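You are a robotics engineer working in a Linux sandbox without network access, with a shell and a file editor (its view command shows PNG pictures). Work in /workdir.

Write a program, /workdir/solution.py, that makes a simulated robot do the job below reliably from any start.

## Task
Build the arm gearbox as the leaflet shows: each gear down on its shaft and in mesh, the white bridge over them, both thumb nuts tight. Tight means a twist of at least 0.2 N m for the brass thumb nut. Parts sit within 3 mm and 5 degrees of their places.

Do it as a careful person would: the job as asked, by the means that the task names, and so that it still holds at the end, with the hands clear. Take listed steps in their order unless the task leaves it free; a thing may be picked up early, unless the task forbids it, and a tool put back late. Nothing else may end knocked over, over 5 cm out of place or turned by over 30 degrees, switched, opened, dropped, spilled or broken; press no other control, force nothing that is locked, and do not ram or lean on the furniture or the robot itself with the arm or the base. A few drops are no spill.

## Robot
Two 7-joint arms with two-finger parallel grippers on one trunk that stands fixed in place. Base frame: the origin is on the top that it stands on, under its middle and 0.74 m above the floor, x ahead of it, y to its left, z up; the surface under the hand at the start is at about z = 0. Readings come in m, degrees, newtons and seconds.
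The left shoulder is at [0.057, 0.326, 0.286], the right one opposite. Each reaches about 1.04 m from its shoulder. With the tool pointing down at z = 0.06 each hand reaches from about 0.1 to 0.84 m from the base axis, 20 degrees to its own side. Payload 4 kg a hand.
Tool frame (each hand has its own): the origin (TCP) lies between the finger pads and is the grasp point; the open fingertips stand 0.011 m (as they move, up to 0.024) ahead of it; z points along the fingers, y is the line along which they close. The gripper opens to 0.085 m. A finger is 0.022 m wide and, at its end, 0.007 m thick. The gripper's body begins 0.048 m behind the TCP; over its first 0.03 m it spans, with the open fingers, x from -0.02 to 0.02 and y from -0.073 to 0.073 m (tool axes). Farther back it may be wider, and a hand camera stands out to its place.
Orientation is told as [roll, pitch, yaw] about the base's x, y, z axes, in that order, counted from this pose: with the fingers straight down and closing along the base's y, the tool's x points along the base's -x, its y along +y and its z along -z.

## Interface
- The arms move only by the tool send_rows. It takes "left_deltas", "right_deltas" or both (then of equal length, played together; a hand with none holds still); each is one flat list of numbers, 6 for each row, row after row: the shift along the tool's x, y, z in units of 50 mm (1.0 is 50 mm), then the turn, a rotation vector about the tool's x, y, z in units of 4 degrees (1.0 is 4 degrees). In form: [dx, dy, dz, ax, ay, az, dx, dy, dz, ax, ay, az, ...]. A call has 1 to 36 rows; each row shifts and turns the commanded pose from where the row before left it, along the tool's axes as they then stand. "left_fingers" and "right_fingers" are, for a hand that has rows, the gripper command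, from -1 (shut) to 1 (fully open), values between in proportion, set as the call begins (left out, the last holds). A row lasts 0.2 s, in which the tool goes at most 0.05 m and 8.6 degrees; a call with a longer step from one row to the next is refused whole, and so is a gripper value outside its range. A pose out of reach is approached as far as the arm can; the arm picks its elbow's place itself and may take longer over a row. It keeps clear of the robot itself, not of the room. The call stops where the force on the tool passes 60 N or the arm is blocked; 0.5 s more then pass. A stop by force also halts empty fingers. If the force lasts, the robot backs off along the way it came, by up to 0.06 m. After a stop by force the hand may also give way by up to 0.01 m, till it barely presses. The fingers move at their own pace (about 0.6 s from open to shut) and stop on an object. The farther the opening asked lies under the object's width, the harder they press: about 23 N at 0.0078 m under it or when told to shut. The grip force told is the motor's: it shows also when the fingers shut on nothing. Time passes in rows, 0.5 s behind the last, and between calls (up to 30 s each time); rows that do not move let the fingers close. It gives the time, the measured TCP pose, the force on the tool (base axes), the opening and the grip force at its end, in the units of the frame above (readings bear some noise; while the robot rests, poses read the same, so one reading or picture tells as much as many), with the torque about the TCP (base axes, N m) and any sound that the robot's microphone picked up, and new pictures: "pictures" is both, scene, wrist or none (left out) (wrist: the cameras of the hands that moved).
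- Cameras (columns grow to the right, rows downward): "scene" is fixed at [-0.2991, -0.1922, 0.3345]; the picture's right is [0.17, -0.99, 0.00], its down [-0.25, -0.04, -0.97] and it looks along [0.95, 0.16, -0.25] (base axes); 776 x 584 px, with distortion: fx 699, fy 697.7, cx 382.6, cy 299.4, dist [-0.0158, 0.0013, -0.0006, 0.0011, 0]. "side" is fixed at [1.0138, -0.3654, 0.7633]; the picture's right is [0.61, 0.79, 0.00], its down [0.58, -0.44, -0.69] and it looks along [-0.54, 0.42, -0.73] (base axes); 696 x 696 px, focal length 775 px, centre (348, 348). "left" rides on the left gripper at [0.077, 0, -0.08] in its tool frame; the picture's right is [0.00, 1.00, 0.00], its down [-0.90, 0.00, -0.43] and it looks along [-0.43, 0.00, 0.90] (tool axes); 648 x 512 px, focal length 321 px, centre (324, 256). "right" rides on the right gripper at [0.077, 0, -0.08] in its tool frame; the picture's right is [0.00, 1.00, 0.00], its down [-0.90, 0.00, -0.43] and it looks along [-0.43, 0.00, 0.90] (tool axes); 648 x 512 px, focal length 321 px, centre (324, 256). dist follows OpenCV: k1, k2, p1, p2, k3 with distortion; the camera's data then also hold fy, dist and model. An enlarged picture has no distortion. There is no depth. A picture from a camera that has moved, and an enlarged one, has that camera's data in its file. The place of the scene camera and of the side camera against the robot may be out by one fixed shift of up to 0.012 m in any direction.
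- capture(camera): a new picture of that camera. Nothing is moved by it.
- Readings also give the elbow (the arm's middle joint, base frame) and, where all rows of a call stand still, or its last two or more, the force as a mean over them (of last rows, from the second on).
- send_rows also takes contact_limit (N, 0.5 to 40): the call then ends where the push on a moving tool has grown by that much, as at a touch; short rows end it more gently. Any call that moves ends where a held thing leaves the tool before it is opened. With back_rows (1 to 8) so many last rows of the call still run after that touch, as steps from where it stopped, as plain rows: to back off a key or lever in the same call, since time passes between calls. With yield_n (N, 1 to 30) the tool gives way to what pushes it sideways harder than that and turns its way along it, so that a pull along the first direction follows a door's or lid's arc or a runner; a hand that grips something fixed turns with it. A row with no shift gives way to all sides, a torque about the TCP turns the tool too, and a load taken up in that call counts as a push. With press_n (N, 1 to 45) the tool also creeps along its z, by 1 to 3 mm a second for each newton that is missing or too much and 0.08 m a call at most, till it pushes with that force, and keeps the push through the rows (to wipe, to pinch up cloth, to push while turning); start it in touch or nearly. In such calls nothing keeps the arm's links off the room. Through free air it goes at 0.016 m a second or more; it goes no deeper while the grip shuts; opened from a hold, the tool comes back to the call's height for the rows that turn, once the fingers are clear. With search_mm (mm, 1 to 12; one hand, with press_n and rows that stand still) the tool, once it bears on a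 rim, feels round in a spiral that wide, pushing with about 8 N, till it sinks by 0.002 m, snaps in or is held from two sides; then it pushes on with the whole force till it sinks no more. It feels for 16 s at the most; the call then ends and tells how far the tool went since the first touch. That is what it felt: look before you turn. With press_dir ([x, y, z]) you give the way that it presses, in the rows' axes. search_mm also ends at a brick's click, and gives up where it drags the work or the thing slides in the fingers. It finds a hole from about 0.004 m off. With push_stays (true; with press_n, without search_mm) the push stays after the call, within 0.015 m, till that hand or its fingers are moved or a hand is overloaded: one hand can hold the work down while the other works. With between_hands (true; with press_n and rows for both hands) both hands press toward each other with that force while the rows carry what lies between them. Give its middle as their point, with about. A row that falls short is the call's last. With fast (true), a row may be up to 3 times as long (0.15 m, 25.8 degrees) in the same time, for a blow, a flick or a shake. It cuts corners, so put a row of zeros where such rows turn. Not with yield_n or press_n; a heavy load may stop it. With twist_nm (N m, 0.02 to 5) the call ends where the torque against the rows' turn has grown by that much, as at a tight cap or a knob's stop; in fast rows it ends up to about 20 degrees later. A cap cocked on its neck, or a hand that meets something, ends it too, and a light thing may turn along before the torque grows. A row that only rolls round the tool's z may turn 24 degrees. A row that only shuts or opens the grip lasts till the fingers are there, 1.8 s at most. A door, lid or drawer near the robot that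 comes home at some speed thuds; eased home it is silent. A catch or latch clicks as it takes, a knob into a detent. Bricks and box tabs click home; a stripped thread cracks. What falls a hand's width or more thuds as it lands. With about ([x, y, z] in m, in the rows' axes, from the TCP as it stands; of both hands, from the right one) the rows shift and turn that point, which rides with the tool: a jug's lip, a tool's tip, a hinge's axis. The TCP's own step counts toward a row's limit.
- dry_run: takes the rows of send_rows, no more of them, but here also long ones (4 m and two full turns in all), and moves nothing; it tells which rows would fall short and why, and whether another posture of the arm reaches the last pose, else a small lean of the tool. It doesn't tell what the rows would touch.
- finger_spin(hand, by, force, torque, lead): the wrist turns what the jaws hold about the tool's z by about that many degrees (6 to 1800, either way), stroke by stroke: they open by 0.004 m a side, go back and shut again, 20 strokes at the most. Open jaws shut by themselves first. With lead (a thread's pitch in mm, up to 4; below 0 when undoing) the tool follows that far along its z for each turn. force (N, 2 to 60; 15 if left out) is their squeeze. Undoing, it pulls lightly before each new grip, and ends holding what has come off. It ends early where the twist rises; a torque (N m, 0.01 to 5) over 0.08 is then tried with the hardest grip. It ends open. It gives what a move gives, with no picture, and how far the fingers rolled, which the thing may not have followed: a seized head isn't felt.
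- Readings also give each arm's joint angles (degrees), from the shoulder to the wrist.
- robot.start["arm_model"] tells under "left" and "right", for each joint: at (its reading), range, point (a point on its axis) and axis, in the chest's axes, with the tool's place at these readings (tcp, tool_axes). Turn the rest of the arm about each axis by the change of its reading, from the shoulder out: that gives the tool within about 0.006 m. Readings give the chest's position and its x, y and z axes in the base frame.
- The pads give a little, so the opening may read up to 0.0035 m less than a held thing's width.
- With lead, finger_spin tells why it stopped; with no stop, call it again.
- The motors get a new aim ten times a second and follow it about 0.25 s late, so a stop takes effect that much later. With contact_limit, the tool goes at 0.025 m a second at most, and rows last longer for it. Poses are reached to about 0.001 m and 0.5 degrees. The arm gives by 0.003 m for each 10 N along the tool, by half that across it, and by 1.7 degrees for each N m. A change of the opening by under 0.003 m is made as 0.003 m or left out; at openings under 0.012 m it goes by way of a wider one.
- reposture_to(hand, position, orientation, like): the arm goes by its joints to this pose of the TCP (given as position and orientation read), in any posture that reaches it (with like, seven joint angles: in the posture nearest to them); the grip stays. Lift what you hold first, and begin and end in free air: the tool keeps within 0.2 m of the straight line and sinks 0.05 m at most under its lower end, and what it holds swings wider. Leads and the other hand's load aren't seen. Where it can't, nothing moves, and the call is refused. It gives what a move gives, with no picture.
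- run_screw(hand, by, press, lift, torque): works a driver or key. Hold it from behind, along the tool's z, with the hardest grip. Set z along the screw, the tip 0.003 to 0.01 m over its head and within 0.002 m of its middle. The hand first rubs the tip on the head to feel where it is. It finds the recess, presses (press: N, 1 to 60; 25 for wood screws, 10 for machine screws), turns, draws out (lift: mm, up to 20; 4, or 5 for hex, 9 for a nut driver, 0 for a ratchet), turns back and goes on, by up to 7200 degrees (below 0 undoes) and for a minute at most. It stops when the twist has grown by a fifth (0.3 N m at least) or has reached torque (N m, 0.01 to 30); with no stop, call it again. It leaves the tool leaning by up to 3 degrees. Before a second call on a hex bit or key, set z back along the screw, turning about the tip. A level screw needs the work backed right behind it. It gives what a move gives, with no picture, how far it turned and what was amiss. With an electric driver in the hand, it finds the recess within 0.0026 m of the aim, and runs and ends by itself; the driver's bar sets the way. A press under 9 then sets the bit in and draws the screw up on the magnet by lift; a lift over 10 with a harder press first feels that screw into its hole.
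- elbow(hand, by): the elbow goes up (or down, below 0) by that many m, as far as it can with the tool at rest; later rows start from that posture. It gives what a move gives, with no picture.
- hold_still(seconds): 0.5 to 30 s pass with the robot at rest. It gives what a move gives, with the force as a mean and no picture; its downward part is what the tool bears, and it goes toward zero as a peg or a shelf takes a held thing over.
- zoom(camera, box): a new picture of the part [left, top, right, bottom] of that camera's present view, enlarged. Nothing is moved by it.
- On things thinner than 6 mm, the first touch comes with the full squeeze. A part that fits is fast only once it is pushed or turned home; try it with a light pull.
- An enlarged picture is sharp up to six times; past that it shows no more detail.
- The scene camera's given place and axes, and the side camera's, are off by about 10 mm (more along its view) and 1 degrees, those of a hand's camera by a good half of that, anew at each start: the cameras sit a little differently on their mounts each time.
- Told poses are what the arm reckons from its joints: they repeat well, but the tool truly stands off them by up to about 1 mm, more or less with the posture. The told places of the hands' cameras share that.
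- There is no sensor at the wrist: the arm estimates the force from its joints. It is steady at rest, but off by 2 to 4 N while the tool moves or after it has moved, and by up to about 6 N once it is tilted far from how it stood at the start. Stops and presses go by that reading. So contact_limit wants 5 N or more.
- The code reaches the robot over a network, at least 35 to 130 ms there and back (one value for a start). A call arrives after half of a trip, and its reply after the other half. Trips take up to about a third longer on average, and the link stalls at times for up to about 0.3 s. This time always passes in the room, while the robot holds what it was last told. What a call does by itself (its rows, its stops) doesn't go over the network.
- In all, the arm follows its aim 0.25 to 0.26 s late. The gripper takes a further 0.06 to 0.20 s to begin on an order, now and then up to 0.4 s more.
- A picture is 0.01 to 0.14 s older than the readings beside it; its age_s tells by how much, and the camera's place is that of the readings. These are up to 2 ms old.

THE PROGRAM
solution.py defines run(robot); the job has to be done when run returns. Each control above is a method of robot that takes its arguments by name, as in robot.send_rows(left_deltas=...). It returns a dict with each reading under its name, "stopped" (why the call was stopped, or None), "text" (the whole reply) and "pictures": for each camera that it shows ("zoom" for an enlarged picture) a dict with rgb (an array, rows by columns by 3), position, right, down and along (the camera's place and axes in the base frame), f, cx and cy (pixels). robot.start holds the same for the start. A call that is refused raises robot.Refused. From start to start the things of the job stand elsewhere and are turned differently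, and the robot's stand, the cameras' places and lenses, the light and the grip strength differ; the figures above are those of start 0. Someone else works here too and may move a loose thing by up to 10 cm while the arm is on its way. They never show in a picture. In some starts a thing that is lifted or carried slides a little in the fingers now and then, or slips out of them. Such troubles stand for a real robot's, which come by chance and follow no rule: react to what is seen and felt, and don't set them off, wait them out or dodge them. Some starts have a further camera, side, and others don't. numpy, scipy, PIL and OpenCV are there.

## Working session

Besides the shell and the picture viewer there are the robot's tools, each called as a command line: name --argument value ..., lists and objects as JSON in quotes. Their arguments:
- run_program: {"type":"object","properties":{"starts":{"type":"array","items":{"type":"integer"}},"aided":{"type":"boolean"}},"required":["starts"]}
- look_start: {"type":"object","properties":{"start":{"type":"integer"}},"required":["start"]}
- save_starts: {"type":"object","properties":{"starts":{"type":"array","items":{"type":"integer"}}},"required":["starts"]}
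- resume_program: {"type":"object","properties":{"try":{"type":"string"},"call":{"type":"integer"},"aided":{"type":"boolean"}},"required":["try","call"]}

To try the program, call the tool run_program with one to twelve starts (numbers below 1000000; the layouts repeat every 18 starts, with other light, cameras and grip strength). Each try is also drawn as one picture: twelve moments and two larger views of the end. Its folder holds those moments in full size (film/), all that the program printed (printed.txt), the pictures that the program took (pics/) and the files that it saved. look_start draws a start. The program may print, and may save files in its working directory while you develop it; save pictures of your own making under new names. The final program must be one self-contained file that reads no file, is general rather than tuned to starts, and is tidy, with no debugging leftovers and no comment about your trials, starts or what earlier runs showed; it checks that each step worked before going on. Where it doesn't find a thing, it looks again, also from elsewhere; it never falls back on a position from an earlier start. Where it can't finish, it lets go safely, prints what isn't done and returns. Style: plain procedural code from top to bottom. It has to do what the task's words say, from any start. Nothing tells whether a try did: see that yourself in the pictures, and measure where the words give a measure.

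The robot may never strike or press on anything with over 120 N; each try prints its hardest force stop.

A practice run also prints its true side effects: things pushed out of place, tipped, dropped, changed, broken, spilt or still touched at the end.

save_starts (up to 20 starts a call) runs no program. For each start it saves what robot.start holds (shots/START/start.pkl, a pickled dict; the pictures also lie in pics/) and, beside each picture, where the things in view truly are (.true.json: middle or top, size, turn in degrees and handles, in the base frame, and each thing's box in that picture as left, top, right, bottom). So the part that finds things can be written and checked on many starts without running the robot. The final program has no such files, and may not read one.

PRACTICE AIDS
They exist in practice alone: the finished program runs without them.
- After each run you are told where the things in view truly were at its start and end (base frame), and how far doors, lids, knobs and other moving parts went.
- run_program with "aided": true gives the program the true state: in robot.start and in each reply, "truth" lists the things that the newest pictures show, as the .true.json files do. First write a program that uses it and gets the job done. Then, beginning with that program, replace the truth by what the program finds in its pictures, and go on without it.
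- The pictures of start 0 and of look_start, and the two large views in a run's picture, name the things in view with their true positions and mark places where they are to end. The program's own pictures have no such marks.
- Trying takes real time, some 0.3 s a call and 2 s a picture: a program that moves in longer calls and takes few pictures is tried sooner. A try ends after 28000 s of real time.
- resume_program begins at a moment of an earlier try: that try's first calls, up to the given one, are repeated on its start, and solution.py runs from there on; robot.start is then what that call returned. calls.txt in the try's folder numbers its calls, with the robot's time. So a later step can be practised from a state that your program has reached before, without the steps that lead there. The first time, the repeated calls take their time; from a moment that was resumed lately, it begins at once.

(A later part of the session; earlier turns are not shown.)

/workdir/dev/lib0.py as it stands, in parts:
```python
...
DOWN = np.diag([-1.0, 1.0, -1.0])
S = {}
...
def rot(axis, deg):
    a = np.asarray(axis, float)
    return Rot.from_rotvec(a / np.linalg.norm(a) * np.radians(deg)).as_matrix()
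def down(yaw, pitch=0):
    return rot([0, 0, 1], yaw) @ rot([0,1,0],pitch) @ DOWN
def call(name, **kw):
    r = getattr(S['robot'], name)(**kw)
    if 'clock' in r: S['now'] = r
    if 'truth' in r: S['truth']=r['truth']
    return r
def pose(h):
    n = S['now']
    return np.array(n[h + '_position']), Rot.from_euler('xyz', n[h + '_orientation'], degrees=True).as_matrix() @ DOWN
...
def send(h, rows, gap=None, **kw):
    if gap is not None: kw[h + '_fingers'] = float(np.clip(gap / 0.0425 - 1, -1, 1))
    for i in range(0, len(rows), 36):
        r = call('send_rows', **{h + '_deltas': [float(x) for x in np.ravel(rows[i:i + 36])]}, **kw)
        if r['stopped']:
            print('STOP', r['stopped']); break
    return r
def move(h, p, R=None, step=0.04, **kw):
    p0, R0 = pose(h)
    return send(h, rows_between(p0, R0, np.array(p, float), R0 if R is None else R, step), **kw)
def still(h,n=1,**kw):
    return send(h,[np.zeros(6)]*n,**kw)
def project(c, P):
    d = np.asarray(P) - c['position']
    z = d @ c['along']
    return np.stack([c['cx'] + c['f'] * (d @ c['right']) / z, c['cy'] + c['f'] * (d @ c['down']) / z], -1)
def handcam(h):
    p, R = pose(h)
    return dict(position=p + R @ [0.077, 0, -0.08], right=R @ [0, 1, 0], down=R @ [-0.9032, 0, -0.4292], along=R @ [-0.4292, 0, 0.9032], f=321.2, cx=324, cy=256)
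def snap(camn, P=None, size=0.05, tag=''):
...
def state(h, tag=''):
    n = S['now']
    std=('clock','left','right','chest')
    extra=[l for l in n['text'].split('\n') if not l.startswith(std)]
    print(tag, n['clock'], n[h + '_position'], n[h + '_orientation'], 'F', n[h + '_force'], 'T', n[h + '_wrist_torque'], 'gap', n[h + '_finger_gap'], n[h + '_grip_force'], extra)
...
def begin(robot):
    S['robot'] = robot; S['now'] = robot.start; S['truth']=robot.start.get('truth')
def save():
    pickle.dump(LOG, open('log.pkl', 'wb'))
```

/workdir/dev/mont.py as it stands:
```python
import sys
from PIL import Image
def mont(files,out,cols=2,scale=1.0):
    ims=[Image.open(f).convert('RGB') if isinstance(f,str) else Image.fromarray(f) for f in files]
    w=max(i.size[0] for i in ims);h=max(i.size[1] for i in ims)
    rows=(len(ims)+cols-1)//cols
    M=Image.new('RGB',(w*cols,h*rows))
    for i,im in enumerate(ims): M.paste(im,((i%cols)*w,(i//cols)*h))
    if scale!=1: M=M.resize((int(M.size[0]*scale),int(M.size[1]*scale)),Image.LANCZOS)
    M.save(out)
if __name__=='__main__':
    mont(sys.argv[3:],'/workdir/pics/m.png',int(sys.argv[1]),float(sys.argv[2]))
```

View /workdir/pics/m.png

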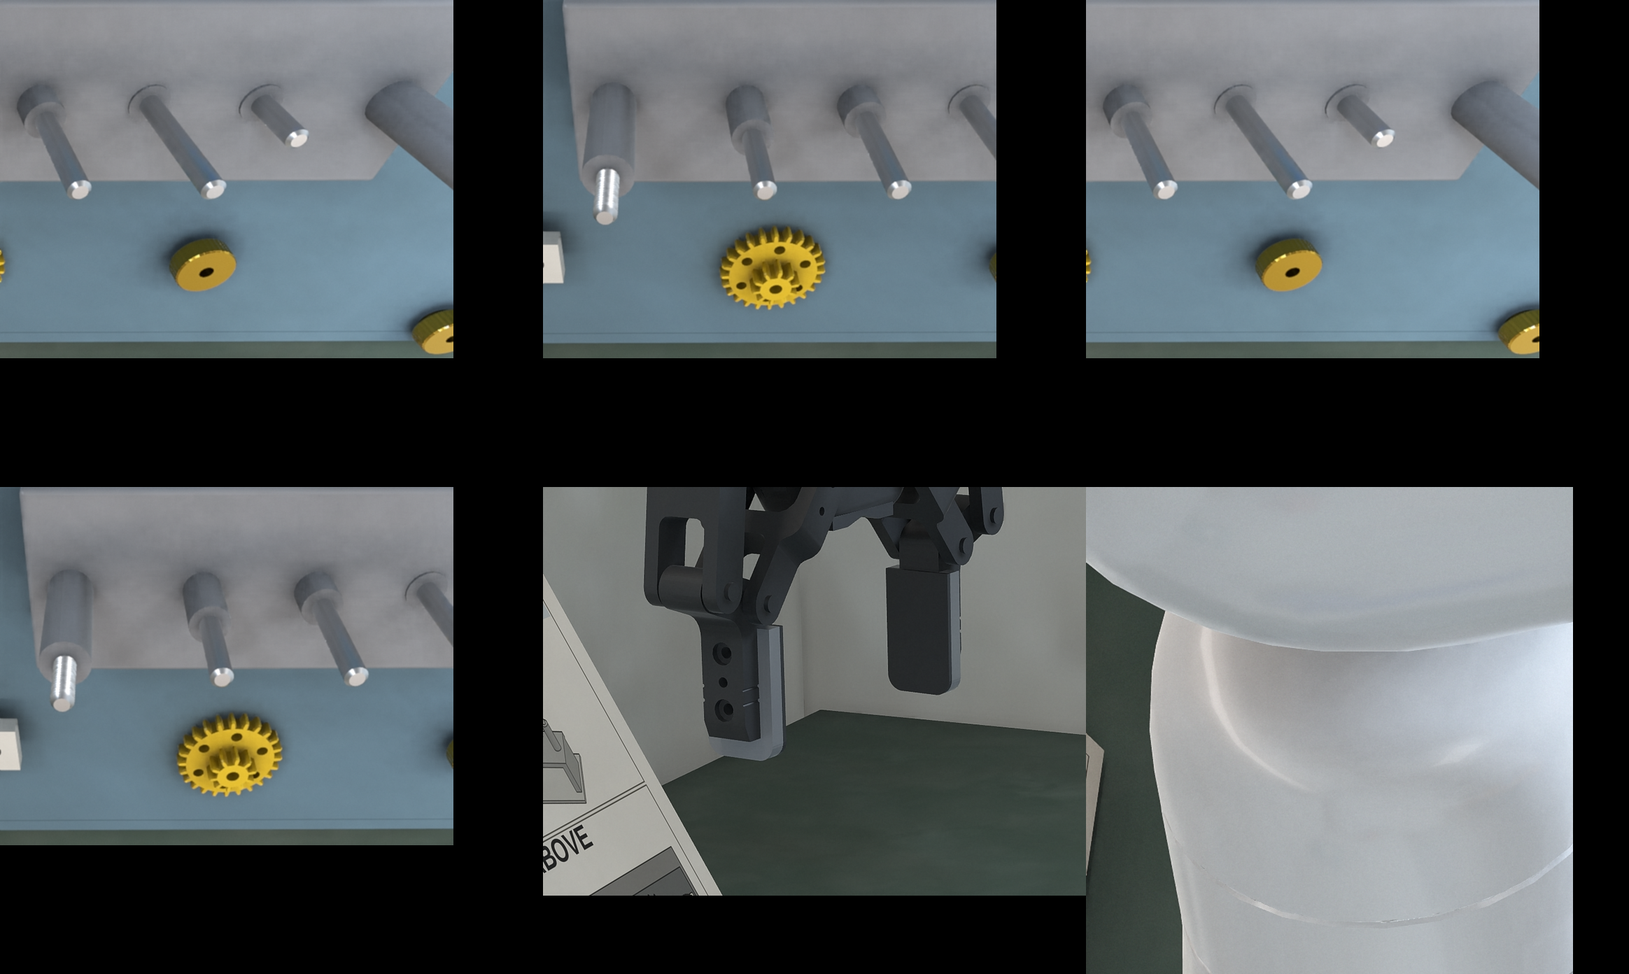

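```bash
cd /workdir && cat > dev/cal0.py <<'E'
import pickle,sys,numpy as np,cv2
sys.path.insert(0,'dev')
from lib0 import *
from scipy.optimize import least_squares
from scipy import ndimage as ndi
np.set_printoptions(precision=4,suppress=True,linewidth=200)
def holes(pic):
    g=pic['rgb'].astype(np.float32)[...,0]
    g=cv2.GaussianBlur(g,(0,0),0.7)
    cl=cv2.morphologyEx(g,cv2.MORPH_CLOSE,cv2.getStructuringElement(cv2.MORPH_ELLIPSE,(35,35)))
    m=(g<0.75*cl)
    lab,n=ndi.label(m);out=[]
    for i,sl in enumerate(ndi.find_objects(lab)):
        mm=ndi.binary_fill_holes(lab[sl]==i+1)
        if 30<mm.sum()<900:
            y,x=np.nonzero(mm); c=np.array([x.mean()+sl[1].start,y.mean()+sl[0].start]); r=np.sqrt(mm.sum()/np.pi)
            a=np.linspace(0,2*np.pi,48,endpoint=False);t=np.arange(0.4*r,1.7*r,0.1)
            X=c[0]+np.cos(a)[:,None]*t;Y=c[1]+np.sin(a)[:,None]*t
            v=ndi.map_coordinates(g,[Y,X],order=3);d=np.gradient(v,axis=1);k=d.argmax(1)
            P=np.c_[X[np.arange(48),k],Y[np.arange(48),k]].astype(np.float32)
            out.append(cv2.fitEllipse(P)[0])
    return np.array(out)
H0=np.array([-0.092,-0.051,-0.017,0.017,0.051,0.092])
def camof(l,x,mode):
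    c=l['pic']
    if mode=='cam':
        R=np.c_[c['right'],c['down'],c['along']];R=Rot.from_matrix(R).as_matrix();p=c['position']
    else:
        S['now']=l['now'];h=handcam(l['cam']);R=Rot.from_matrix(np.c_[h['right'],h['down'],h['along']]).as_matrix();p=h['position']
    R2=R@Rot.from_rotvec(x[3:6]).as_matrix()
    return dict(position=p+R@x[:3],right=R2[:,0],down=R2[:,1],along=R2[:,2],f=c['f']*(1+x[6]),cx=c['cx']+x[7],cy=c['cy']+x[7],rgb=c['rgb'])
def calib(L,B,mode,free,verbose=True):
    obs=[]
    for l in L:
        h=holes(l['pic']);pr=project(l['pic'],B+H0[:,None]*[0,-1,0])
        d=np.linalg.norm(pr[:,None]-h[None],axis=2);k=d.argmin(1);ok=d.min(1)<35
        obs.append((l,ok,h[k]))
    def res(y):
        x=np.zeros(16);x[7]=-0.5;x[free]=y
        hs=H0+np.array([-x[13],-x[14],-x[15],x[15],x[14],x[13]])
        P=B+x[8:11]+hs[:,None]*[x[11],-1,x[12]]
        return np.concatenate([(project(camof(l,x,mode),P)-u)[ok].ravel() for l,ok,u in obs])
    s=least_squares(res,np.zeros(len(free)),loss='soft_l1',x_scale=1e-3)
    x=np.zeros(16);x[7]=-0.5;x[free]=s.x
    if verbose:
        print(mode,len(s.fun),'rms',np.sqrt(np.mean(s.fun**2)).round(2),np.median(abs(s.fun)).round(2),'t',x[:3]*1000,'r',np.degrees(x[3:6]),'f',x[6].round(4),'B',x[8:13]*1000,'h',x[13:]*1000)
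    return x
if __name__=='__main__':
    L=[l for l in pickle.load(open('runs/004_start12/log.pkl','rb')) if l['tag']=='bridge']
    B=np.array([0.42,-0.205,0.029])
    for mode in ('cam','tool'):
        calib(L,B,mode,[0,1,2,3,4,5,8,9,10,11,12])
        calib(L,B,mode,[0,1,2,3,4,5,8,9,10,11,12,13,14,15])
        x=calib(L,B,mode,[0,1,2,3,4,5,6,8,9,10,11,12,13,14,15])
        for l in L[:1]+L[6:7]+L[8:9]:
            c=camof(l,x,mode);S['now']=l['now'];p,R=pose('right');print(R.T@(c['position']-p),R.T@c['along'],R.T@c['right'])
E
python3 dev/cal0.py
```

```text
cam 94 rms 9.04 0.5 t [ 3.8023 10.7381  0.6269] r [-0.3837 -0.4063  0.2074] f 0.0 B [ 0.1305  1.6082 -0.3903 -1.2846 -3.0304] h [0. 0. 0.]
cam 94 rms 8.95 0.35 t [ 3.8079 10.7544  0.3725] r [-0.3955 -0.3714  0.1593] f 0.0 B [ 0.1604  1.7594 -0.6208 -0.3295 -2.0255] h [0.0179 0.7013 0.2396]
cam 94 rms 8.93 0.36 t [ 3.8059 10.4414  0.983 ] r [-0.5112 -0.3705  0.1526] f -0.0056 B [ 0.1637  1.7597 -0.7613 -0.293  -1.5655] h [0.2401 0.8133 0.2753]
[ 0.0705  0.0056 -0.0811] [-0.4387 -0.0038  0.8986] [-0.0042  1.      0.0022]
[ 0.0723  0.0041 -0.0812] [-0.4364 -0.0061  0.8997] [-0.0049  1.      0.0044]
[ 0.0708  0.0023 -0.0813] [-0.4371 -0.0081  0.8994] [-0.0046  1.      0.0068]
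tool 94 rms 9.03 0.44 t [3.8854 6.5288 0.8093] r [-0.5024 -0.4479  0.2849] f 0.0 B [-0.2059 -0.2337  0.0543 -3.894   0.0435] h [0. 0. 0.]
tool 94 rms 8.94 0.19 t [3.9242 6.5473 0.7084] r [-0.5032 -0.4284  0.2542] f 0.0 B [-0.1851 -0.0884 -0.0414 -3.3807  1.2978] h [-0.1373  0.5861  0.1969]
tool 94 rms 8.94 0.19 t [3.9236 6.5337 0.7354] r [-0.5083 -0.4282  0.2538] f -0.0002 B [-0.1849 -0.0884 -0.0471 -3.3763  1.3133] h [-0.1283  0.5909  0.1984]
[ 0.0708  0.0039 -0.0821] [-0.4372 -0.0075  0.8993] [-0.0072  1.      0.0048]
[ 0.0708  0.0039 -0.0821] [-0.4372 -0.0075  0.8993] [-0.0072  1.      0.0048]
[ 0.0708  0.0039 -0.0821] [-0.4372 -0.0075  0.8993] [-0.0072  1.      0.0048]
```

```bash
cd /workdir && cat > dev/geo0.py <<'E'
from cal0 import *
from mont import mont
LL=pickle.load(open('runs/004_start12/log.pkl','rb'))
x=calib([l for l in LL if l['tag']=='bridge'],np.array([0.42,-0.205,0.029]),'tool',[0,1,2,3,4,5,8,9,10,11,12,13,14,15])
L=[l for l in LL if l['tag']=='frame'][:10]+[l for l in pickle.load(open('runs/003_start12/log.pkl','rb')) if l['tag']=='frame' and l['cam']=='right']
cams=[camof(l,x,'tool') for l in L]
D=dict(x=0.32,y=0.02,yaw=-np.pi/2,pl=0.104,pw=0.028,pz=0.06,bl=0.108,bw=0.044,bz=0.012,postu=0.0919,postr=0.007,postz=0.102,studz=0.12,sp=0.0344,sr=0.003,sz=0.108,mz=0.082,cr=0.006,c2=0.072,c3=0.082,tipr=0.002)
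names=list(D)
def model(D,c):
    R=rot([0,0,1],np.degrees(D['yaw']));o=np.array([D['x'],D['y'],0]);e=R.T@(c['position']-o)
    P=[];T=[]
    def line(a,b,n):
        a=np.array(a);b=np.array(b)
        for t in np.linspace(0.1,0.9,n):P.append(a+t*(b-a));T.append((b-a)/np.linalg.norm(b-a))
    def circ(u,r,z,n):
        for t in np.linspace(0,2*np.pi,n,endpoint=False):P.append([u+r*np.cos(t),r*np.sin(t),z]);T.append([-np.sin(t),np.cos(t),0])
    def cyl(u,r,z0,z1):
        d=e[:2]-[u,0];n=np.array([-d[1],d[0]])/np.linalg.norm(d)
        for s in(-1,1):line([u+s*r*n[0],s*r*n[1],z0],[u+s*r*n[0],s*r*n[1],z1],8)
    for s in(-1,1):
        line([-D['pl'],s*D['pw'],D['pz']],[D['pl'],s*D['pw'],D['pz']],40);line([s*D['pl'],-D['pw'],D['pz']],[s*D['pl'],D['pw'],D['pz']],14)
        line([-D['bl'],s*D['bw'],D['bz']],[D['bl'],s*D['bw'],D['bz']],20);line([s*D['bl'],-D['bw'],D['bz']],[s*D['bl'],D['bw'],D['bz']],8)
        cyl(s*D['postu'],D['postr'],D['pz'],D['postz']);circ(s*D['postu'],D['postr'],D['postz'],16);cyl(s*D['postu'],0.003,D['postz'],D['studz']);circ(s*D['postu'],D['tipr'],D['studz'],10)
    for k,z0,z1 in((-1.5,D['pz']+.001,D['mz']),(-.5,D['pz']+.001,D['sz']),(.5,D['c2'],D['sz']),(1.5,D['c3'],D['sz'])):
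        cyl(k*D['sp'],D['sr'],z0,z1);circ(k*D['sp'],D['tipr'],z1,10);circ(k*D['sp'],D['cr'],z0,14)
    return np.array(P)@R.T+o,np.array(T)@R.T
G=[cv2.GaussianBlur(c['rgb'].astype(np.float32),(0,0),1.0) for c in cams]
for rng in (14,10,7,5,4,3,3):
    obs=[]
    for c,g in zip(cams,G):
        P,T=model(D,c);u=project(c,P);t=project(c,P+1e-4*T)-u;t/=np.linalg.norm(t,axis=1)[:,None];n=np.c_[-t[:,1],t[:,0]]
        s=np.arange(-rng,rng+.1,0.25);X=(u[:,None]+n[:,None]*s[None,:,None]).astype(np.float32)
        v=cv2.remap(g,X[...,0],X[...,1],cv2.INTER_CUBIC);d=np.linalg.norm(np.gradient(v,axis=1),axis=2)*4;k=d.argmax(1)
        ok=(u[:,0]>20)&(u[:,0]<628)&(u[:,1]>20)&(u[:,1]<492)&(d.max(1)>3)&(k>0)&(k<len(s)-1)
        obs.append((ok,n,u+n*s[k][:,None]))
    def res(y):
        DD=dict(zip(names,y))
        return np.concatenate([((project(c,model(DD,c)[0])-q)*n).sum(1)[ok] for c,(ok,n,q) in zip(cams,obs)])
    s=least_squares(res,list(D.values()),loss='cauchy',f_scale=max(1,rng/4),x_scale=1e-3,max_nfev=8);D=dict(zip(names,s.x))
print({k:round(float(v)*1000,2) for k,v in D.items()},np.median(abs(s.fun)))
ims=[]
for i in (0,1,4,7):
    im=cams[i]['rgb'].copy()
    for u in project(cams[i],model(D,cams[i])[0]): cv2.circle(im,(int(u[0]*8),int(u[1]*8)),8,(255,0,0),-1,cv2.LINE_AA,3)
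    ims.append(im)
mont(ims,'pics/m.png',2,1)
E
PYTHONPATH=dev python3 dev/geo0.py
```

```text
Traceback (most recent call last):
  File "/workdir/dev/geo0.py", line 1, in <module>
    from cal0 import *
  File "/workdir/dev/cal0.py", line 1, in <module>
    import pickle,sys,numpy as np,cv2
ModuleNotFoundError: No module named 'cv2'
```

View /workdir/pics/m.png

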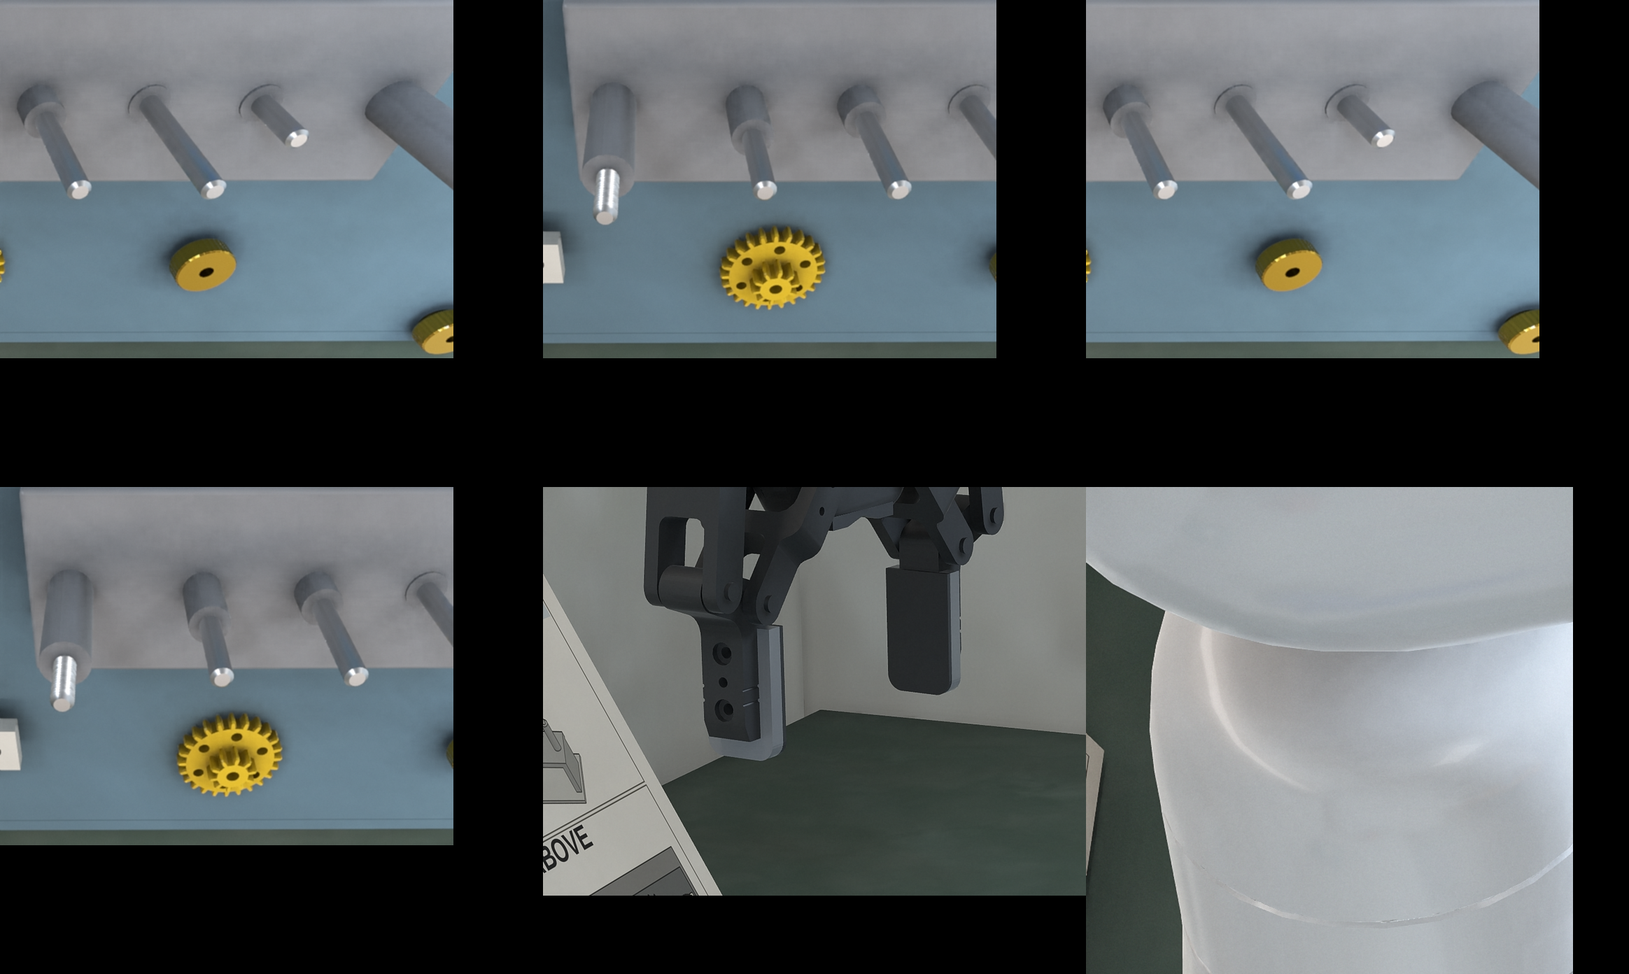

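```bash
cd /workdir && echo $PYTHONPATH; python3 dev/geo0.py
```

```text
tool 94 rms 8.94 0.19 t [3.9242 6.5473 0.7084] r [-0.5032 -0.4284  0.2542] f 0.0 B [-0.1851 -0.0884 -0.0414 -3.3807  1.2978] h [-0.1373  0.5861  0.1969]
{'x': 319.8, 'y': 19.81, 'yaw': -1574.81, 'pl': 104.38, 'pw': 29.66, 'pz': 63.67, 'bl': 108.64, 'bw': 43.7, 'bz': 13.9, 'postu': 91.77, 'postr': 6.97, 'postz': 102.93, 'studz': 119.89, 'sp': 34.28, 'sr': 2.88, 'sz': 110.12, 'mz': 86.24, 'cr': 6.09, 'c2': 74.78, 'c3': 84.26, 'tipr': 2.03} 0.7523417407099364
```

View /workdir/pics/m.png

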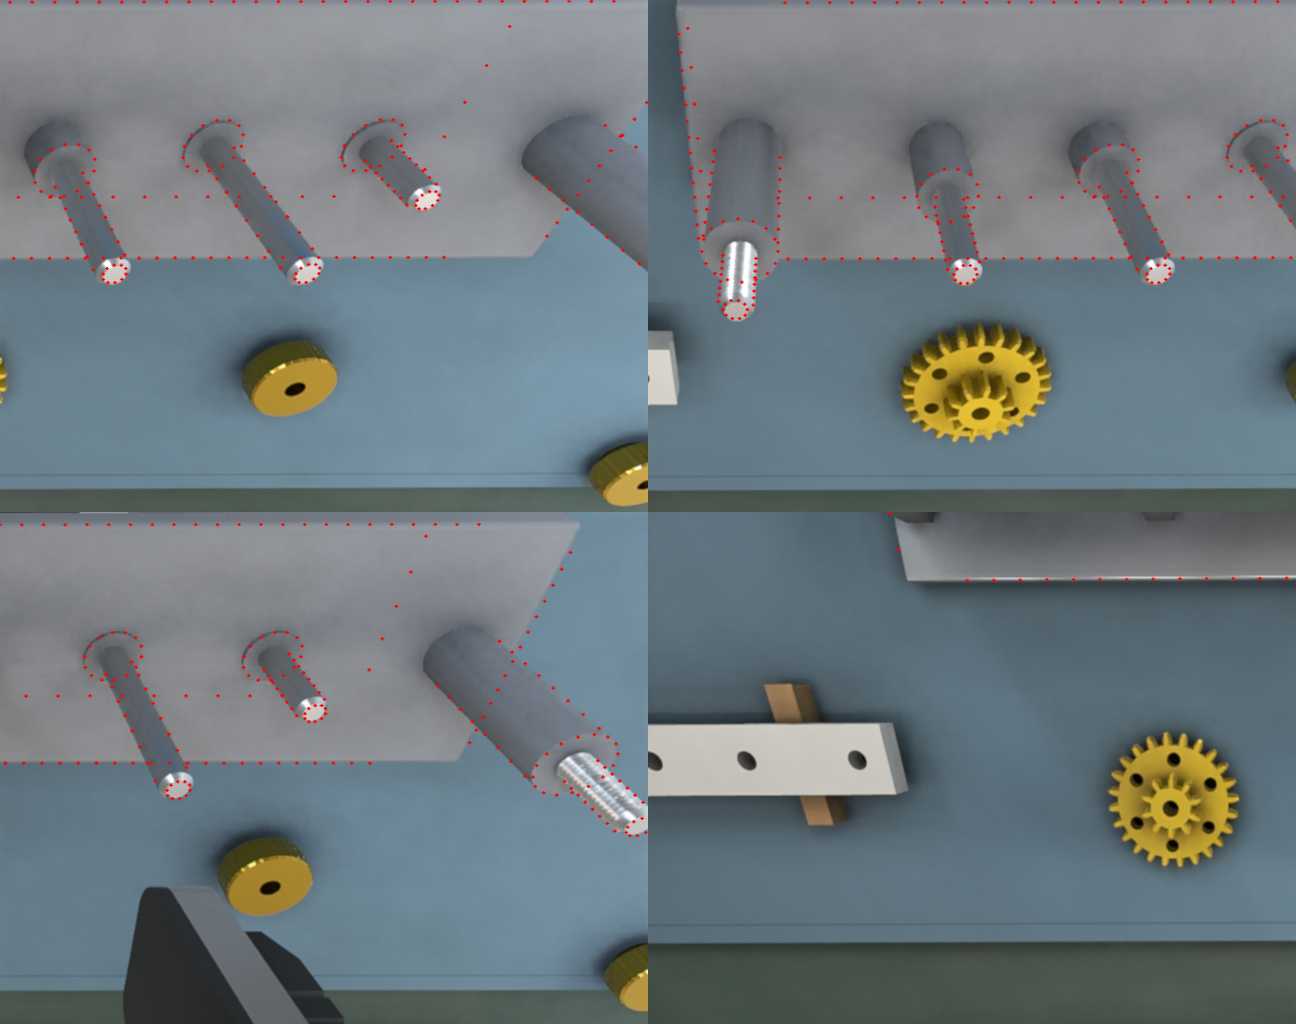

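```bash
cd /workdir && cat > dev/lib1.py <<'E'
UP=np.array([0,0,1.0])
def unit(v):
    v=np.asarray(v,float); return v/np.linalg.norm(v)
def wrap(a): return (a+180)%360-180
def angle_about(a,b,axis): return np.degrees(np.arctan2(np.cross(a,b)@axis,a@b-(a@axis)*(b@axis)))
def arm(h):
    m=S['robot'].start['arm_model'][h];P=np.array(m['point']);c=np.array(S['robot'].start['chest position'])
    return np.array([P[0,0],P[0,1],P[1,2]])+c,np.linalg.norm(P[3]-P[1]),np.linalg.norm(P[5]-P[3]),np.linalg.norm(m['tcp']-P[5])
def posture(h,p,R):
    sh,up,fo,ha=arm(h);z=R[:,2];d=p-ha*z-sh;L=np.linalg.norm(d)
    out=unit([d[0],d[1],0]);side=np.cross(UP,out)
    q4=np.arccos(np.clip((L*L-up*up-fo*fo)/(2*up*fo),-1,1))
    q2=np.arccos(d[2]/L)-np.arctan2(fo*np.sin(q4),up+fo*np.cos(q4))
    f=np.sin(q2+q4)*out+np.cos(q2+q4)*UP;a6=unit(np.cross(f,z))
    return np.array([np.degrees(np.arctan2(d[1],d[0])),np.degrees(q2),0,np.degrees(q4),angle_about(side,a6,f),np.degrees(np.arccos(f@z)),angle_about(-a6,R[:,1],z)])
def facing(az):
    return down(az-180)
def glide(h,p1,R1=None,step=0.04,**kw):
    p0,R0=pose(h);p1=np.array(p1,float);R1=R0 if R1 is None else R1
    swing=Rot.align_vectors([R1[:,2]],[R0[:,2]])[0].as_rotvec()
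    Rs=Rot.from_rotvec(swing).as_matrix()@R0
    tw=angle_about(Rs[:,0],R1[:,0],R1[:,2])
    q=np.unwrap([posture(h,p0+t*(p1-p0),Rot.from_rotvec(swing*t).as_matrix()@R0@rot(UP,tw*t))[6] for t in np.linspace(0,1,12)],period=360)
    tw+=wrap(q[-1])-q[-1]
    n=int(max(1,np.ceil(np.linalg.norm(p1-p0)/step),np.ceil(np.hypot(tw,np.degrees(np.linalg.norm(swing)))/8)))
    rows=[];R=R0
    for i in range(1,n+1):
        Rn=Rot.from_rotvec(swing*i/n).as_matrix()@R0@rot(UP,tw*i/n)
        rows.append(np.r_[R.T@(p1-p0)/n/0.05,Rot.from_matrix(R.T@Rn).as_rotvec(degrees=True)/4]);R=Rn
    return send(h,rows,**kw)
def orient(R): return [float(x) for x in Rot.from_matrix(R@DOWN).as_euler('xyz',degrees=True)]
def home():
    for h in ('left','right'):
        p,R=pose(h);move(h,[p[0],p[1],0.42])
    for h,s in (('left',1),('right',-1)):
        p=np.array([0.33,0.3*s,0.42]);R=facing(-90*s)
        q=posture(h,p,R)*[-s,1,s,1,s,1,s]
        r=call('reposture_to',hand=h,position=p.tolist(),orientation=orient(R),like=q.tolist());state(h,'home');print(q.round(),r[h+'_joint angles'])
E
cat dev/lib0.py dev/lib1.py > solution.py; cat >> solution.py <<'E'
def run(robot):
    begin(robot)
    home()
    for h in ('left','right'): snap(h,tag='home')
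    snap('scene');snap('side')
    save()
    if robot.start['right_position'][1]>-0.34: return
    h='right'
    for P,az in (([0.25,-0.05,0.15],0),([0.32,-0.08,0.17],90),([0.35,-0.3,0.15],-90)):
        P=np.array(P);R=facing(az)
        glide(h,P,R);state(h,'go');print(posture(h,P,R).round(),S['now'][h+'_joint angles'])
        for i in range(3):
            call('hold_still',seconds=1);state(h,' hold')
        still(h);state(h,' zero')
        still(h);state(h,' zero')
        for i in range(4):
            glide(h,P,R);state(h,' fix')
    for g in (0.085,0.06,0.05,0.025,0.014):
        glide(h,[0.35,-0.3,0.045],facing(-90),gap=g);still(h,4)
        glide(h,[0.35,-0.3,0.015],facing(-90),step=0.001,contact_limit=6);state(h,'touch')
        call('hold_still',seconds=1);state(h,' hold')
        glide(h,[0.35,-0.3,0.045],facing(-90));state(h,' up')
E
```

```text
(no output)
```

run_program --starts '[2,0]' --aided true

```text
start 2: the program ran to its end; ended at 97 s after 63 calls; force stops 0; side effects: none; picture: runs/005_start2/film.png
truly, at the start (base frame, m): motor pinion middle [0.269, -0.257, 0.019], turned 124.0 degrees; blue double gear middle [0.259, 0.215, 0.019], turned 85.0 degrees; yellow double gear middle [0.415, -0.048, 0.019], turned -178.0 degrees; output gear middle [0.385, 0.239, 0.019], turned 135.0 degrees; shaft bridge middle [0.42, -0.305, 0.025], turned -90.0 degrees; brass thumb nut middle [0.472, -0.015, 0.017], turned -179.0 degrees; brass thumb nut middle [0.478, 0.167, 0.017], turned -92.0 degrees; gearbox leaflet middle [0.65, -0.068, 0.133], turned -92.0 degrees; gearbox frame middle [0.32, -0.08, 0.065], turned -90.0 degrees; gearbox board middle [0.35, -0.08, 0.01], turned -90.0 degrees
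truly, at the end (base frame, m): motor pinion middle [0.269, -0.257, 0.019], turned 124.0 degrees; blue double gear middle [0.259, 0.215, 0.019], turned 85.0 degrees; yellow double gear middle [0.415, -0.048, 0.019], turned -178.0 degrees; output gear middle [0.385, 0.239, 0.019], turned 135.0 degrees; shaft bridge middle [0.42, -0.305, 0.025], turned -90.0 degrees; brass thumb nut middle [0.472, -0.015, 0.017], turned -179.0 degrees; brass thumb nut middle [0.478, 0.167, 0.017], turned -92.0 degrees; gearbox board middle [0.35, -0.08, 0.01], turned -90.0 degrees; gearbox frame middle [0.32, -0.08, 0.065], turned -90.0 degrees; gearbox leaflet middle [0.65, -0.068, 0.133], turned -92.0 degrees
.1 [0.3503, -0.3002, 0.0285] [0.0, 0.1, 90.0] F [0.4, 0.3, 1.7] T [-0.17, -0.12, -0.01] gap 0.0603 0.1 ["stopped in row 19 (right hand): the force on the tool changed by as much as was asked; the commanded pose now lies on the row's line, as far along as the tool got"]
 hold 70.6 [0.3501, -0.3001, 0.0285] [0.0, 0.1, 90.0] F [0.5, 0.1, 1.5] T [-0.17, -0.11, 0.0] gap 0.0603 0.6 []
 up 71.4 [0.3498, -0.2995, 0.0451] [0.0, 0.1, 90.0] F [0.6, 0.6, -0.6] T [0.02, -0.09, -0.04] gap 0.0603 0.2 []
STOP stopped in row 17 (right hand): the force on the tool changed by as much as was asked; the commanded pose now lies on the row's line, as far along as the tool got
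touch 78.0 [0.3502, -0.3, 0.0311] [0.1, -0.3, 90.1] F [0.3, -0.3, 1.7] T [-0.06, 0.03, 0.03] gap 0.0501 0.0 ["stopped in row 17 (right hand): the force on the tool changed by as much as was asked; the commanded pose now lies on the row's line, as far along as the tool got"]
 hold 79.5 [0.3503, -0.3, 0.0311] [0.1, -0.3, 90.1] F [0.3, -0.3, 1.6] T [-0.06, 0.04, 0.08] gap 0.0501 0.0 []
 up 80.3 [0.3501, -0.3, 0.0444] [-0.1, 0.1, 90.1] F [1.0, 1.1, -0.8] T [-0.24, 0.09, -0.16] gap 0.0504 0.0 []
STOP stopped in row 14 (right hand): the force on the tool changed by as much as was asked; the commanded pose now lies on the row's line, as far along as the tool got
touch 86.4 [0.3494, -0.3001, 0.0339] [0.0, 0.1, 90.1] F [0.3, -0.3, 1.5] T [-0.04, 0.01, -0.04] gap 0.0252 0.0 ["stopped in row 14 (right hand): the force on the tool changed by as much as was asked; the commanded pose now lies on the row's line, as far along as the tool got"]
 hold 87.9 [0.3494, -0.3001, 0.0339] [-0.1, 0.1, 90.1] F [0.3, -0.3, 1.3] T [-0.06, 0.03, -0.03] gap 0.0252 0.1 []
 up 88.7 [0.3506, -0.3, 0.0449] [-0.1, 0.1, 90.1] F [-0.1, 1.0, -0.7] T [-0.1, -0.07, -0.14] gap 0.0252 0.0 []
STOP stopped in row 14 (right hand): the force on the tool changed by as much as was asked; the commanded pose now lies on the row's line, as far along as the tool got
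touch 94.7 [0.3495, -0.3004, 0.0342] [0.0, -0.4, 90.1] F [1.1, -0.7, 0.6] T [0.03, 0.06, 0.09] gap 0.0141 0.1 ["stopped in row 14 (right hand): the force on the tool changed by as much as was asked; the commanded pose now lies on the row's line, as far along as the tool got"]
 hold 96.2 [0.3494, -0.3004, 0.0342] [0.0, -0.4, 90.1] F [1.1, -0.9, 0.3] T [0.06, 0.08, 0.08] gap 0.0141 0.1 []
 up 97.1 [0.3499, -0.2997, 0.0446] [0.2, 0.2, 89.5] F [0.0, -2.2, -0.2] T [0.24, -0.07, 0.03] gap 0.0141 0.2 []

start 0: the program ran to its end; ended at 9 s after 8 calls; force stops 0; side effects: none; picture: runs/005_start0/film.png
truly, at the start (base frame, m): motor pinion middle [0.699, -0.119, 0.019], turned 94.0 degrees; blue double gear middle [0.422, -0.127, 0.019], turned -27.0 degrees; yellow double gear middle [0.575, 0.124, 0.019], turned -127.0 degrees; output gear middle [0.186, -0.048, 0.019], turned -31.0 degrees; shaft bridge middle [0.755, 0.07, 0.025], turned 0.0 degrees; brass thumb nut middle [0.406, 0.077, 0.017], turned -105.0 degrees; brass thumb nut middle [0.285, 0.07, 0.017], turned 0.0 degrees; gearbox leaflet middle [0.527, 0.304, 0.133], turned 2.0 degrees; gearbox frame middle [0.53, -0.03, 0.065], turned 0.0 degrees; gearbox board middle [0.53, 0.0, 0.01], turned 0.0 degrees
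truly, at the end (base frame, m): motor pinion middle [0.699, -0.119, 0.019], turned 94.0 degrees; blue double gear middle [0.422, -0.127, 0.019], turned -27.0 degrees; yellow double gear middle [0.575, 0.124, 0.019], turned -127.0 degrees; output gear middle [0.186, -0.048, 0.019], turned -31.0 degrees; shaft bridge middle [0.755, 0.07, 0.025], turned 0.0 degrees; brass thumb nut middle [0.406, 0.077, 0.017], turned -105.0 degrees; brass thumb nut middle [0.285, 0.07, 0.017], turned 0.0 degrees; gearbox leaflet middle [0.527, 0.304, 0.133], turned 2.0 degrees
home 5.6 [0.6045, 0.3146, 0.4267] [10.5, -25.1, -20.6] F [-0.8, -0.7, -3.7] T [0.18, -0.49, 0.05] gap 0.0853 0.0 ['the left wrist leant on something, up to 52 N', 'hardest press of base, trunk or arm so far: 37 N', 'stops so far: 1', 'stopped (left hand): the arm was blocked (hand on something outside); the commanded pose is now the measured one']
[ 6. -6.  0. 91.  0. 95. 84.] [-131.7, -27.3, -99.4, 75.3, -38.2, 74.0, -134.5]
home 9.1 [0.33, -0.2996, 0.4198] [0.0, -0.2, -90.2] F [1.2, -0.4, 0.5] T [0.15, 0.11, -0.14] gap 0.0853 0.1 ['the left wrist leant on something, up to 15 N', 'hardest press of base, trunk or arm so far: 37 N', 'stops so far: 1']
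[ 6. -6. -0. 91. -0. 95. 84.] [3.9, -5.6, -2.0, 91.1, 0.0, 94.5, 83.9]
```

```bash
cd /workdir && cat runs/*_start2/printed.txt | sed 's/ T \[[^]]*\]//' | cut -c1-220 | head -48
```

```text
home 5.8 [0.3301, 0.3002, 0.4204] [0.0, -0.2, 90.0] F [0.9, -0.9, 0.5] gap 0.0852 0.1 []
[ 6. -6.  0. 91.  0. 95. 84.] [3.4, -5.6, -2.5, 91.0, 0.0, 94.6, 84.1]
home 11.6 [0.3296, -0.3001, 0.4201] [0.1, -0.2, -90.0] F [0.2, -1.3, 1.5] gap 0.0852 0.1 []
[ 6. -6. -0. 91. -0. 95. 84.] [9.4, -5.8, 2.7, 91.3, 0.5, 94.5, 83.3]
go 15.1 [0.2497, -0.0484, 0.1504] [0.2, -0.1, 179.9] F [1.4, -1.7, 0.0] gap 0.0852 0.1 []
[ 56.  17.   0. 120.   0.  43.  56.] [51.1, 17.4, -5.9, 119.2, 2.5, 43.8, -58.6]
 hold 16.6 [0.2499, -0.0488, 0.151] [-0.1, -0.1, -179.9] F [1.4, -1.8, 0.7] gap 0.0852 0.1 []
 hold 18.2 [0.2499, -0.0488, 0.1509] [-0.1, -0.1, -179.9] F [1.5, -1.8, 0.8] gap 0.0852 0.0 []
 hold 19.7 [0.2499, -0.0488, 0.1509] [-0.1, -0.1, -179.9] F [1.5, -1.8, 0.7] gap 0.0852 0.1 []
 zero 20.5 [0.2499, -0.0488, 0.1509] [-0.1, -0.1, -179.9] F [1.6, -1.9, 0.8] gap 0.0852 0.1 []
 zero 21.2 [0.2499, -0.0488, 0.1509] [-0.1, -0.1, -179.9] F [1.5, -1.8, 0.8] gap 0.0852 0.0 []
 fix 22.0 [0.2501, -0.0498, 0.1498] [-0.1, -0.1, -179.9] F [0.3, -0.4, 0.4] gap 0.0852 0.0 []
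 fix 22.8 [0.2501, -0.0497, 0.1499] [-0.1, -0.1, -179.9] F [0.2, -0.4, 0.4] gap 0.0852 0.1 []
 fix 23.6 [0.2503, -0.0506, 0.1501] [-0.1, -0.1, 179.6] F [-0.1, 0.0, 0.2] gap 0.0852 0.0 []
 fix 24.3 [0.2489, -0.05, 0.1499] [0.3, 0.5, -179.9] F [0.1, -1.2, -1.1] gap 0.0852 0.0 []
go 27.3 [0.3206, -0.0795, 0.1698] [-0.3, 0.0, -90.0] F [-2.1, -0.8, 0.4] gap 0.0852 0.1 []
[ 44.  17.   0. 114.   0.  49. -46.] [23.9, 19.7, -25.1, 113.1, 10.5, 49.6, 35.4]
 hold 28.9 [0.3206, -0.0795, 0.1698] [-0.3, 0.0, -90.2] F [-2.0, -0.8, 0.4] gap 0.0852 0.0 []
 hold 30.4 [0.3206, -0.0795, 0.1698] [-0.3, 0.0, -90.2] F [-2.0, -0.7, 0.4] gap 0.0852 0.0 []
 hold 31.9 [0.3206, -0.0795, 0.1698] [-0.3, 0.0, -90.2] F [-2.0, -0.8, 0.5] gap 0.0852 0.0 []
 zero 32.7 [0.3206, -0.0795, 0.1698] [-0.3, 0.0, -90.2] F [-2.0, -0.7, 0.4] gap 0.0852 0.1 []
 zero 33.5 [0.3206, -0.0795, 0.1698] [-0.3, 0.0, -90.2] F [-2.0, -0.7, 0.4] gap 0.0852 0.2 []
 fix 34.2 [0.3201, -0.0806, 0.1701] [0.2, 0.1, -89.7] F [-0.2, -1.1, 0.0] gap 0.0852 0.0 []
 fix 35.0 [0.3196, -0.0796, 0.1698] [-0.3, 0.0, -90.1] F [0.0, -1.2, -0.1] gap 0.0852 0.0 []
 fix 35.8 [0.3209, -0.0803, 0.1698] [0.2, 0.1, -90.1] F [-0.2, -1.1, -0.6] gap 0.0852 0.1 []
 fix 36.6 [0.3197, -0.0798, 0.171] [0.2, 0.1, -90.1] F [0.7, -0.9, -0.3] gap 0.0852 0.2 []
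go 41.7 [0.3507, -0.301, 0.1503] [0.1, 0.1, 90.2] F [0.1, 0.5, -0.1] gap 0.0852 0.0 []
[  6.  12.   0. 127.  -0.  41.  96.] [20.7, 11.9, 17.7, 127.7, -5.3, 41.2, -89.1]
 hold 43.3 [0.3508, -0.3008, 0.1505] [0.1, 0.2, 90.4] F [0.2, 0.7, -0.1] gap 0.0852 0.1 []
 hold 44.8 [0.3508, -0.3008, 0.1504] [0.1, 0.2, 90.4] F [0.2, 0.7, -0.1] gap 0.0852 0.1 []
 hold 46.4 [0.3508, -0.3008, 0.1505] [0.1, 0.2, 90.4] F [0.2, 0.7, -0.1] gap 0.0852 0.1 []
 zero 47.2 [0.3508, -0.3008, 0.1505] [0.1, 0.2, 90.4] F [0.3, 0.6, -0.1] gap 0.0852 0.2 []
 zero 47.9 [0.3508, -0.3008, 0.1505] [0.1, 0.2, 90.4] F [0.2, 0.7, -0.1] gap 0.0852 0.0 []
 fix 48.7 [0.3496, -0.2998, 0.1494] [0.1, 0.2, 89.9] F [0.3, -0.7, 0.9] gap 0.0852 0.0 []
 fix 49.5 [0.3505, -0.2996, 0.1504] [0.2, -0.3, 89.9] F [0.5, -0.1, -0.6] gap 0.0852 0.0 []
 fix 50.2 [0.3495, -0.2998, 0.1505] [0.0, 0.2, 89.9] F [0.3, 0.3, 0.4] gap 0.0852 0.0 []
 fix 51.0 [0.3496, -0.3, 0.1493] [0.1, 0.2, 89.9] F [-0.1, 0.5, 0.6] gap 0.0852 0.0 []
STOP stopped in row 27 (right hand): the force on the tool changed by as much as was asked; the commanded pose now lies on the row's line, as far along as the tool got
touch 59.6 [0.3514, -0.3001, 0.0208] [-0.1, -0.4, 90.0] F [0.5, -0.8, 3.4] gap 0.0852 0.5 ["stopped in row 27 (right hand): the force on the tool changed by as much as was asked; the commanded pose now lies on the row's 
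 hold 61.2 [0.3514, -0.3001, 0.0209] [-0.2, -0.4, 90.0] F [0.6, -0.9, 3.3] gap 0.0852 0.6 []
 up 62.0 [0.3498, -0.2998, 0.0449] [0.1, 0.2, 90.0] F [0.6, -0.6, 0.1] gap 0.0852 0.2 []
STOP stopped in row 19 (right hand): the force on the tool changed by as much as was asked; the commanded pose now lies on the row's line, as far along as the tool got
touch 69.1 [0.3503, -0.3002, 0.0285] [0.0, 0.1, 90.0] F [0.4, 0.3, 1.7] gap 0.0603 0.1 ["stopped in row 19 (right hand): the force on the tool changed by as much as was asked; the commanded pose now lies on the row's lin
 hold 70.6 [0.3501, -0.3001, 0.0285] [0.0, 0.1, 90.0] F [0.5, 0.1, 1.5] gap 0.0603 0.6 []
 up 71.4 [0.3498, -0.2995, 0.0451] [0.0, 0.1, 90.0] F [0.6, 0.6, -0.6] gap 0.0603 0.2 []
STOP stopped in row 17 (right hand): the force on the tool changed by as much as was asked; the commanded pose now lies on the row's line, as far along as the tool got
touch 78.0 [0.3502, -0.3, 0.0311] [0.1, -0.3, 90.1] F [0.3, -0.3, 1.7] gap 0.0501 0.0 ["stopped in row 17 (right hand): the force on the tool changed by as much as was asked; the commanded pose now lies on the row's line
 hold 79.5 [0.3503, -0.3, 0.0311] [0.1, -0.3, 90.1] F [0.3, -0.3, 1.6] gap 0.0501 0.0 []
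```

```bash
cd /workdir && head -3 runs/005_start0/printed.txt | cut -c1-300; python3 dev/mont.py 3 0.65 runs/005_start0/pics/00[1-4]*.png shots/4/pics/000_scene.png shots/16/pics/000_scene.png shots/4/pics/000_side.png shots/15/pics/000_side.png shots/6/pics/000_scene.png
```

```text
home 5.6 [0.6045, 0.3146, 0.4267] [10.5, -25.1, -20.6] F [-0.8, -0.7, -3.7] T [0.18, -0.49, 0.05] gap 0.0853 0.0 ['the left wrist leant on something, up to 52 N', 'hardest press of base, trunk or arm so far: 37 N', 'stops so far: 1', 'stopped (left hand): the arm was blocked (hand on something outsi
[ 6. -6.  0. 91.  0. 95. 84.] [-131.7, -27.3, -99.4, 75.3, -38.2, 74.0, -134.5]
home 9.1 [0.33, -0.2996, 0.4198] [0.0, -0.2, -90.2] F [1.2, -0.4, 0.5] T [0.15, 0.11, -0.14] gap 0.0853 0.1 ['the left wrist leant on something, up to 15 N', 'hardest press of base, trunk or arm so far: 37 N', 'stops so far: 1']Traceback (most recent call last):
  File "/workdir/dev/mont.py", line 12, in <module>
    mont(sys.argv[3:],'/workdir/pics/m.png',int(sys.argv[1]),float(sys.argv[2]))
    ~~~~^^^^^^^^^^^^^^^^^^^^^^^^^^^^^^^^^^^^^^^^^^^^^^^^^^^^^^^^^^^^^^^^^^^^^^^^
  File "/workdir/dev/mont.py", line 4, in mont
    ims=[Image.open(f).convert('RGB') if isinstance(f,str) else Image.fromarray(f) for f in files]
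         ~~~~~~~~~~^^^
    fp = builtins.open(filename, "rb")
FileNotFoundError: [Errno 2] No such file or directory: 'runs/005_start0/pics/00[1-4]*.png'
```

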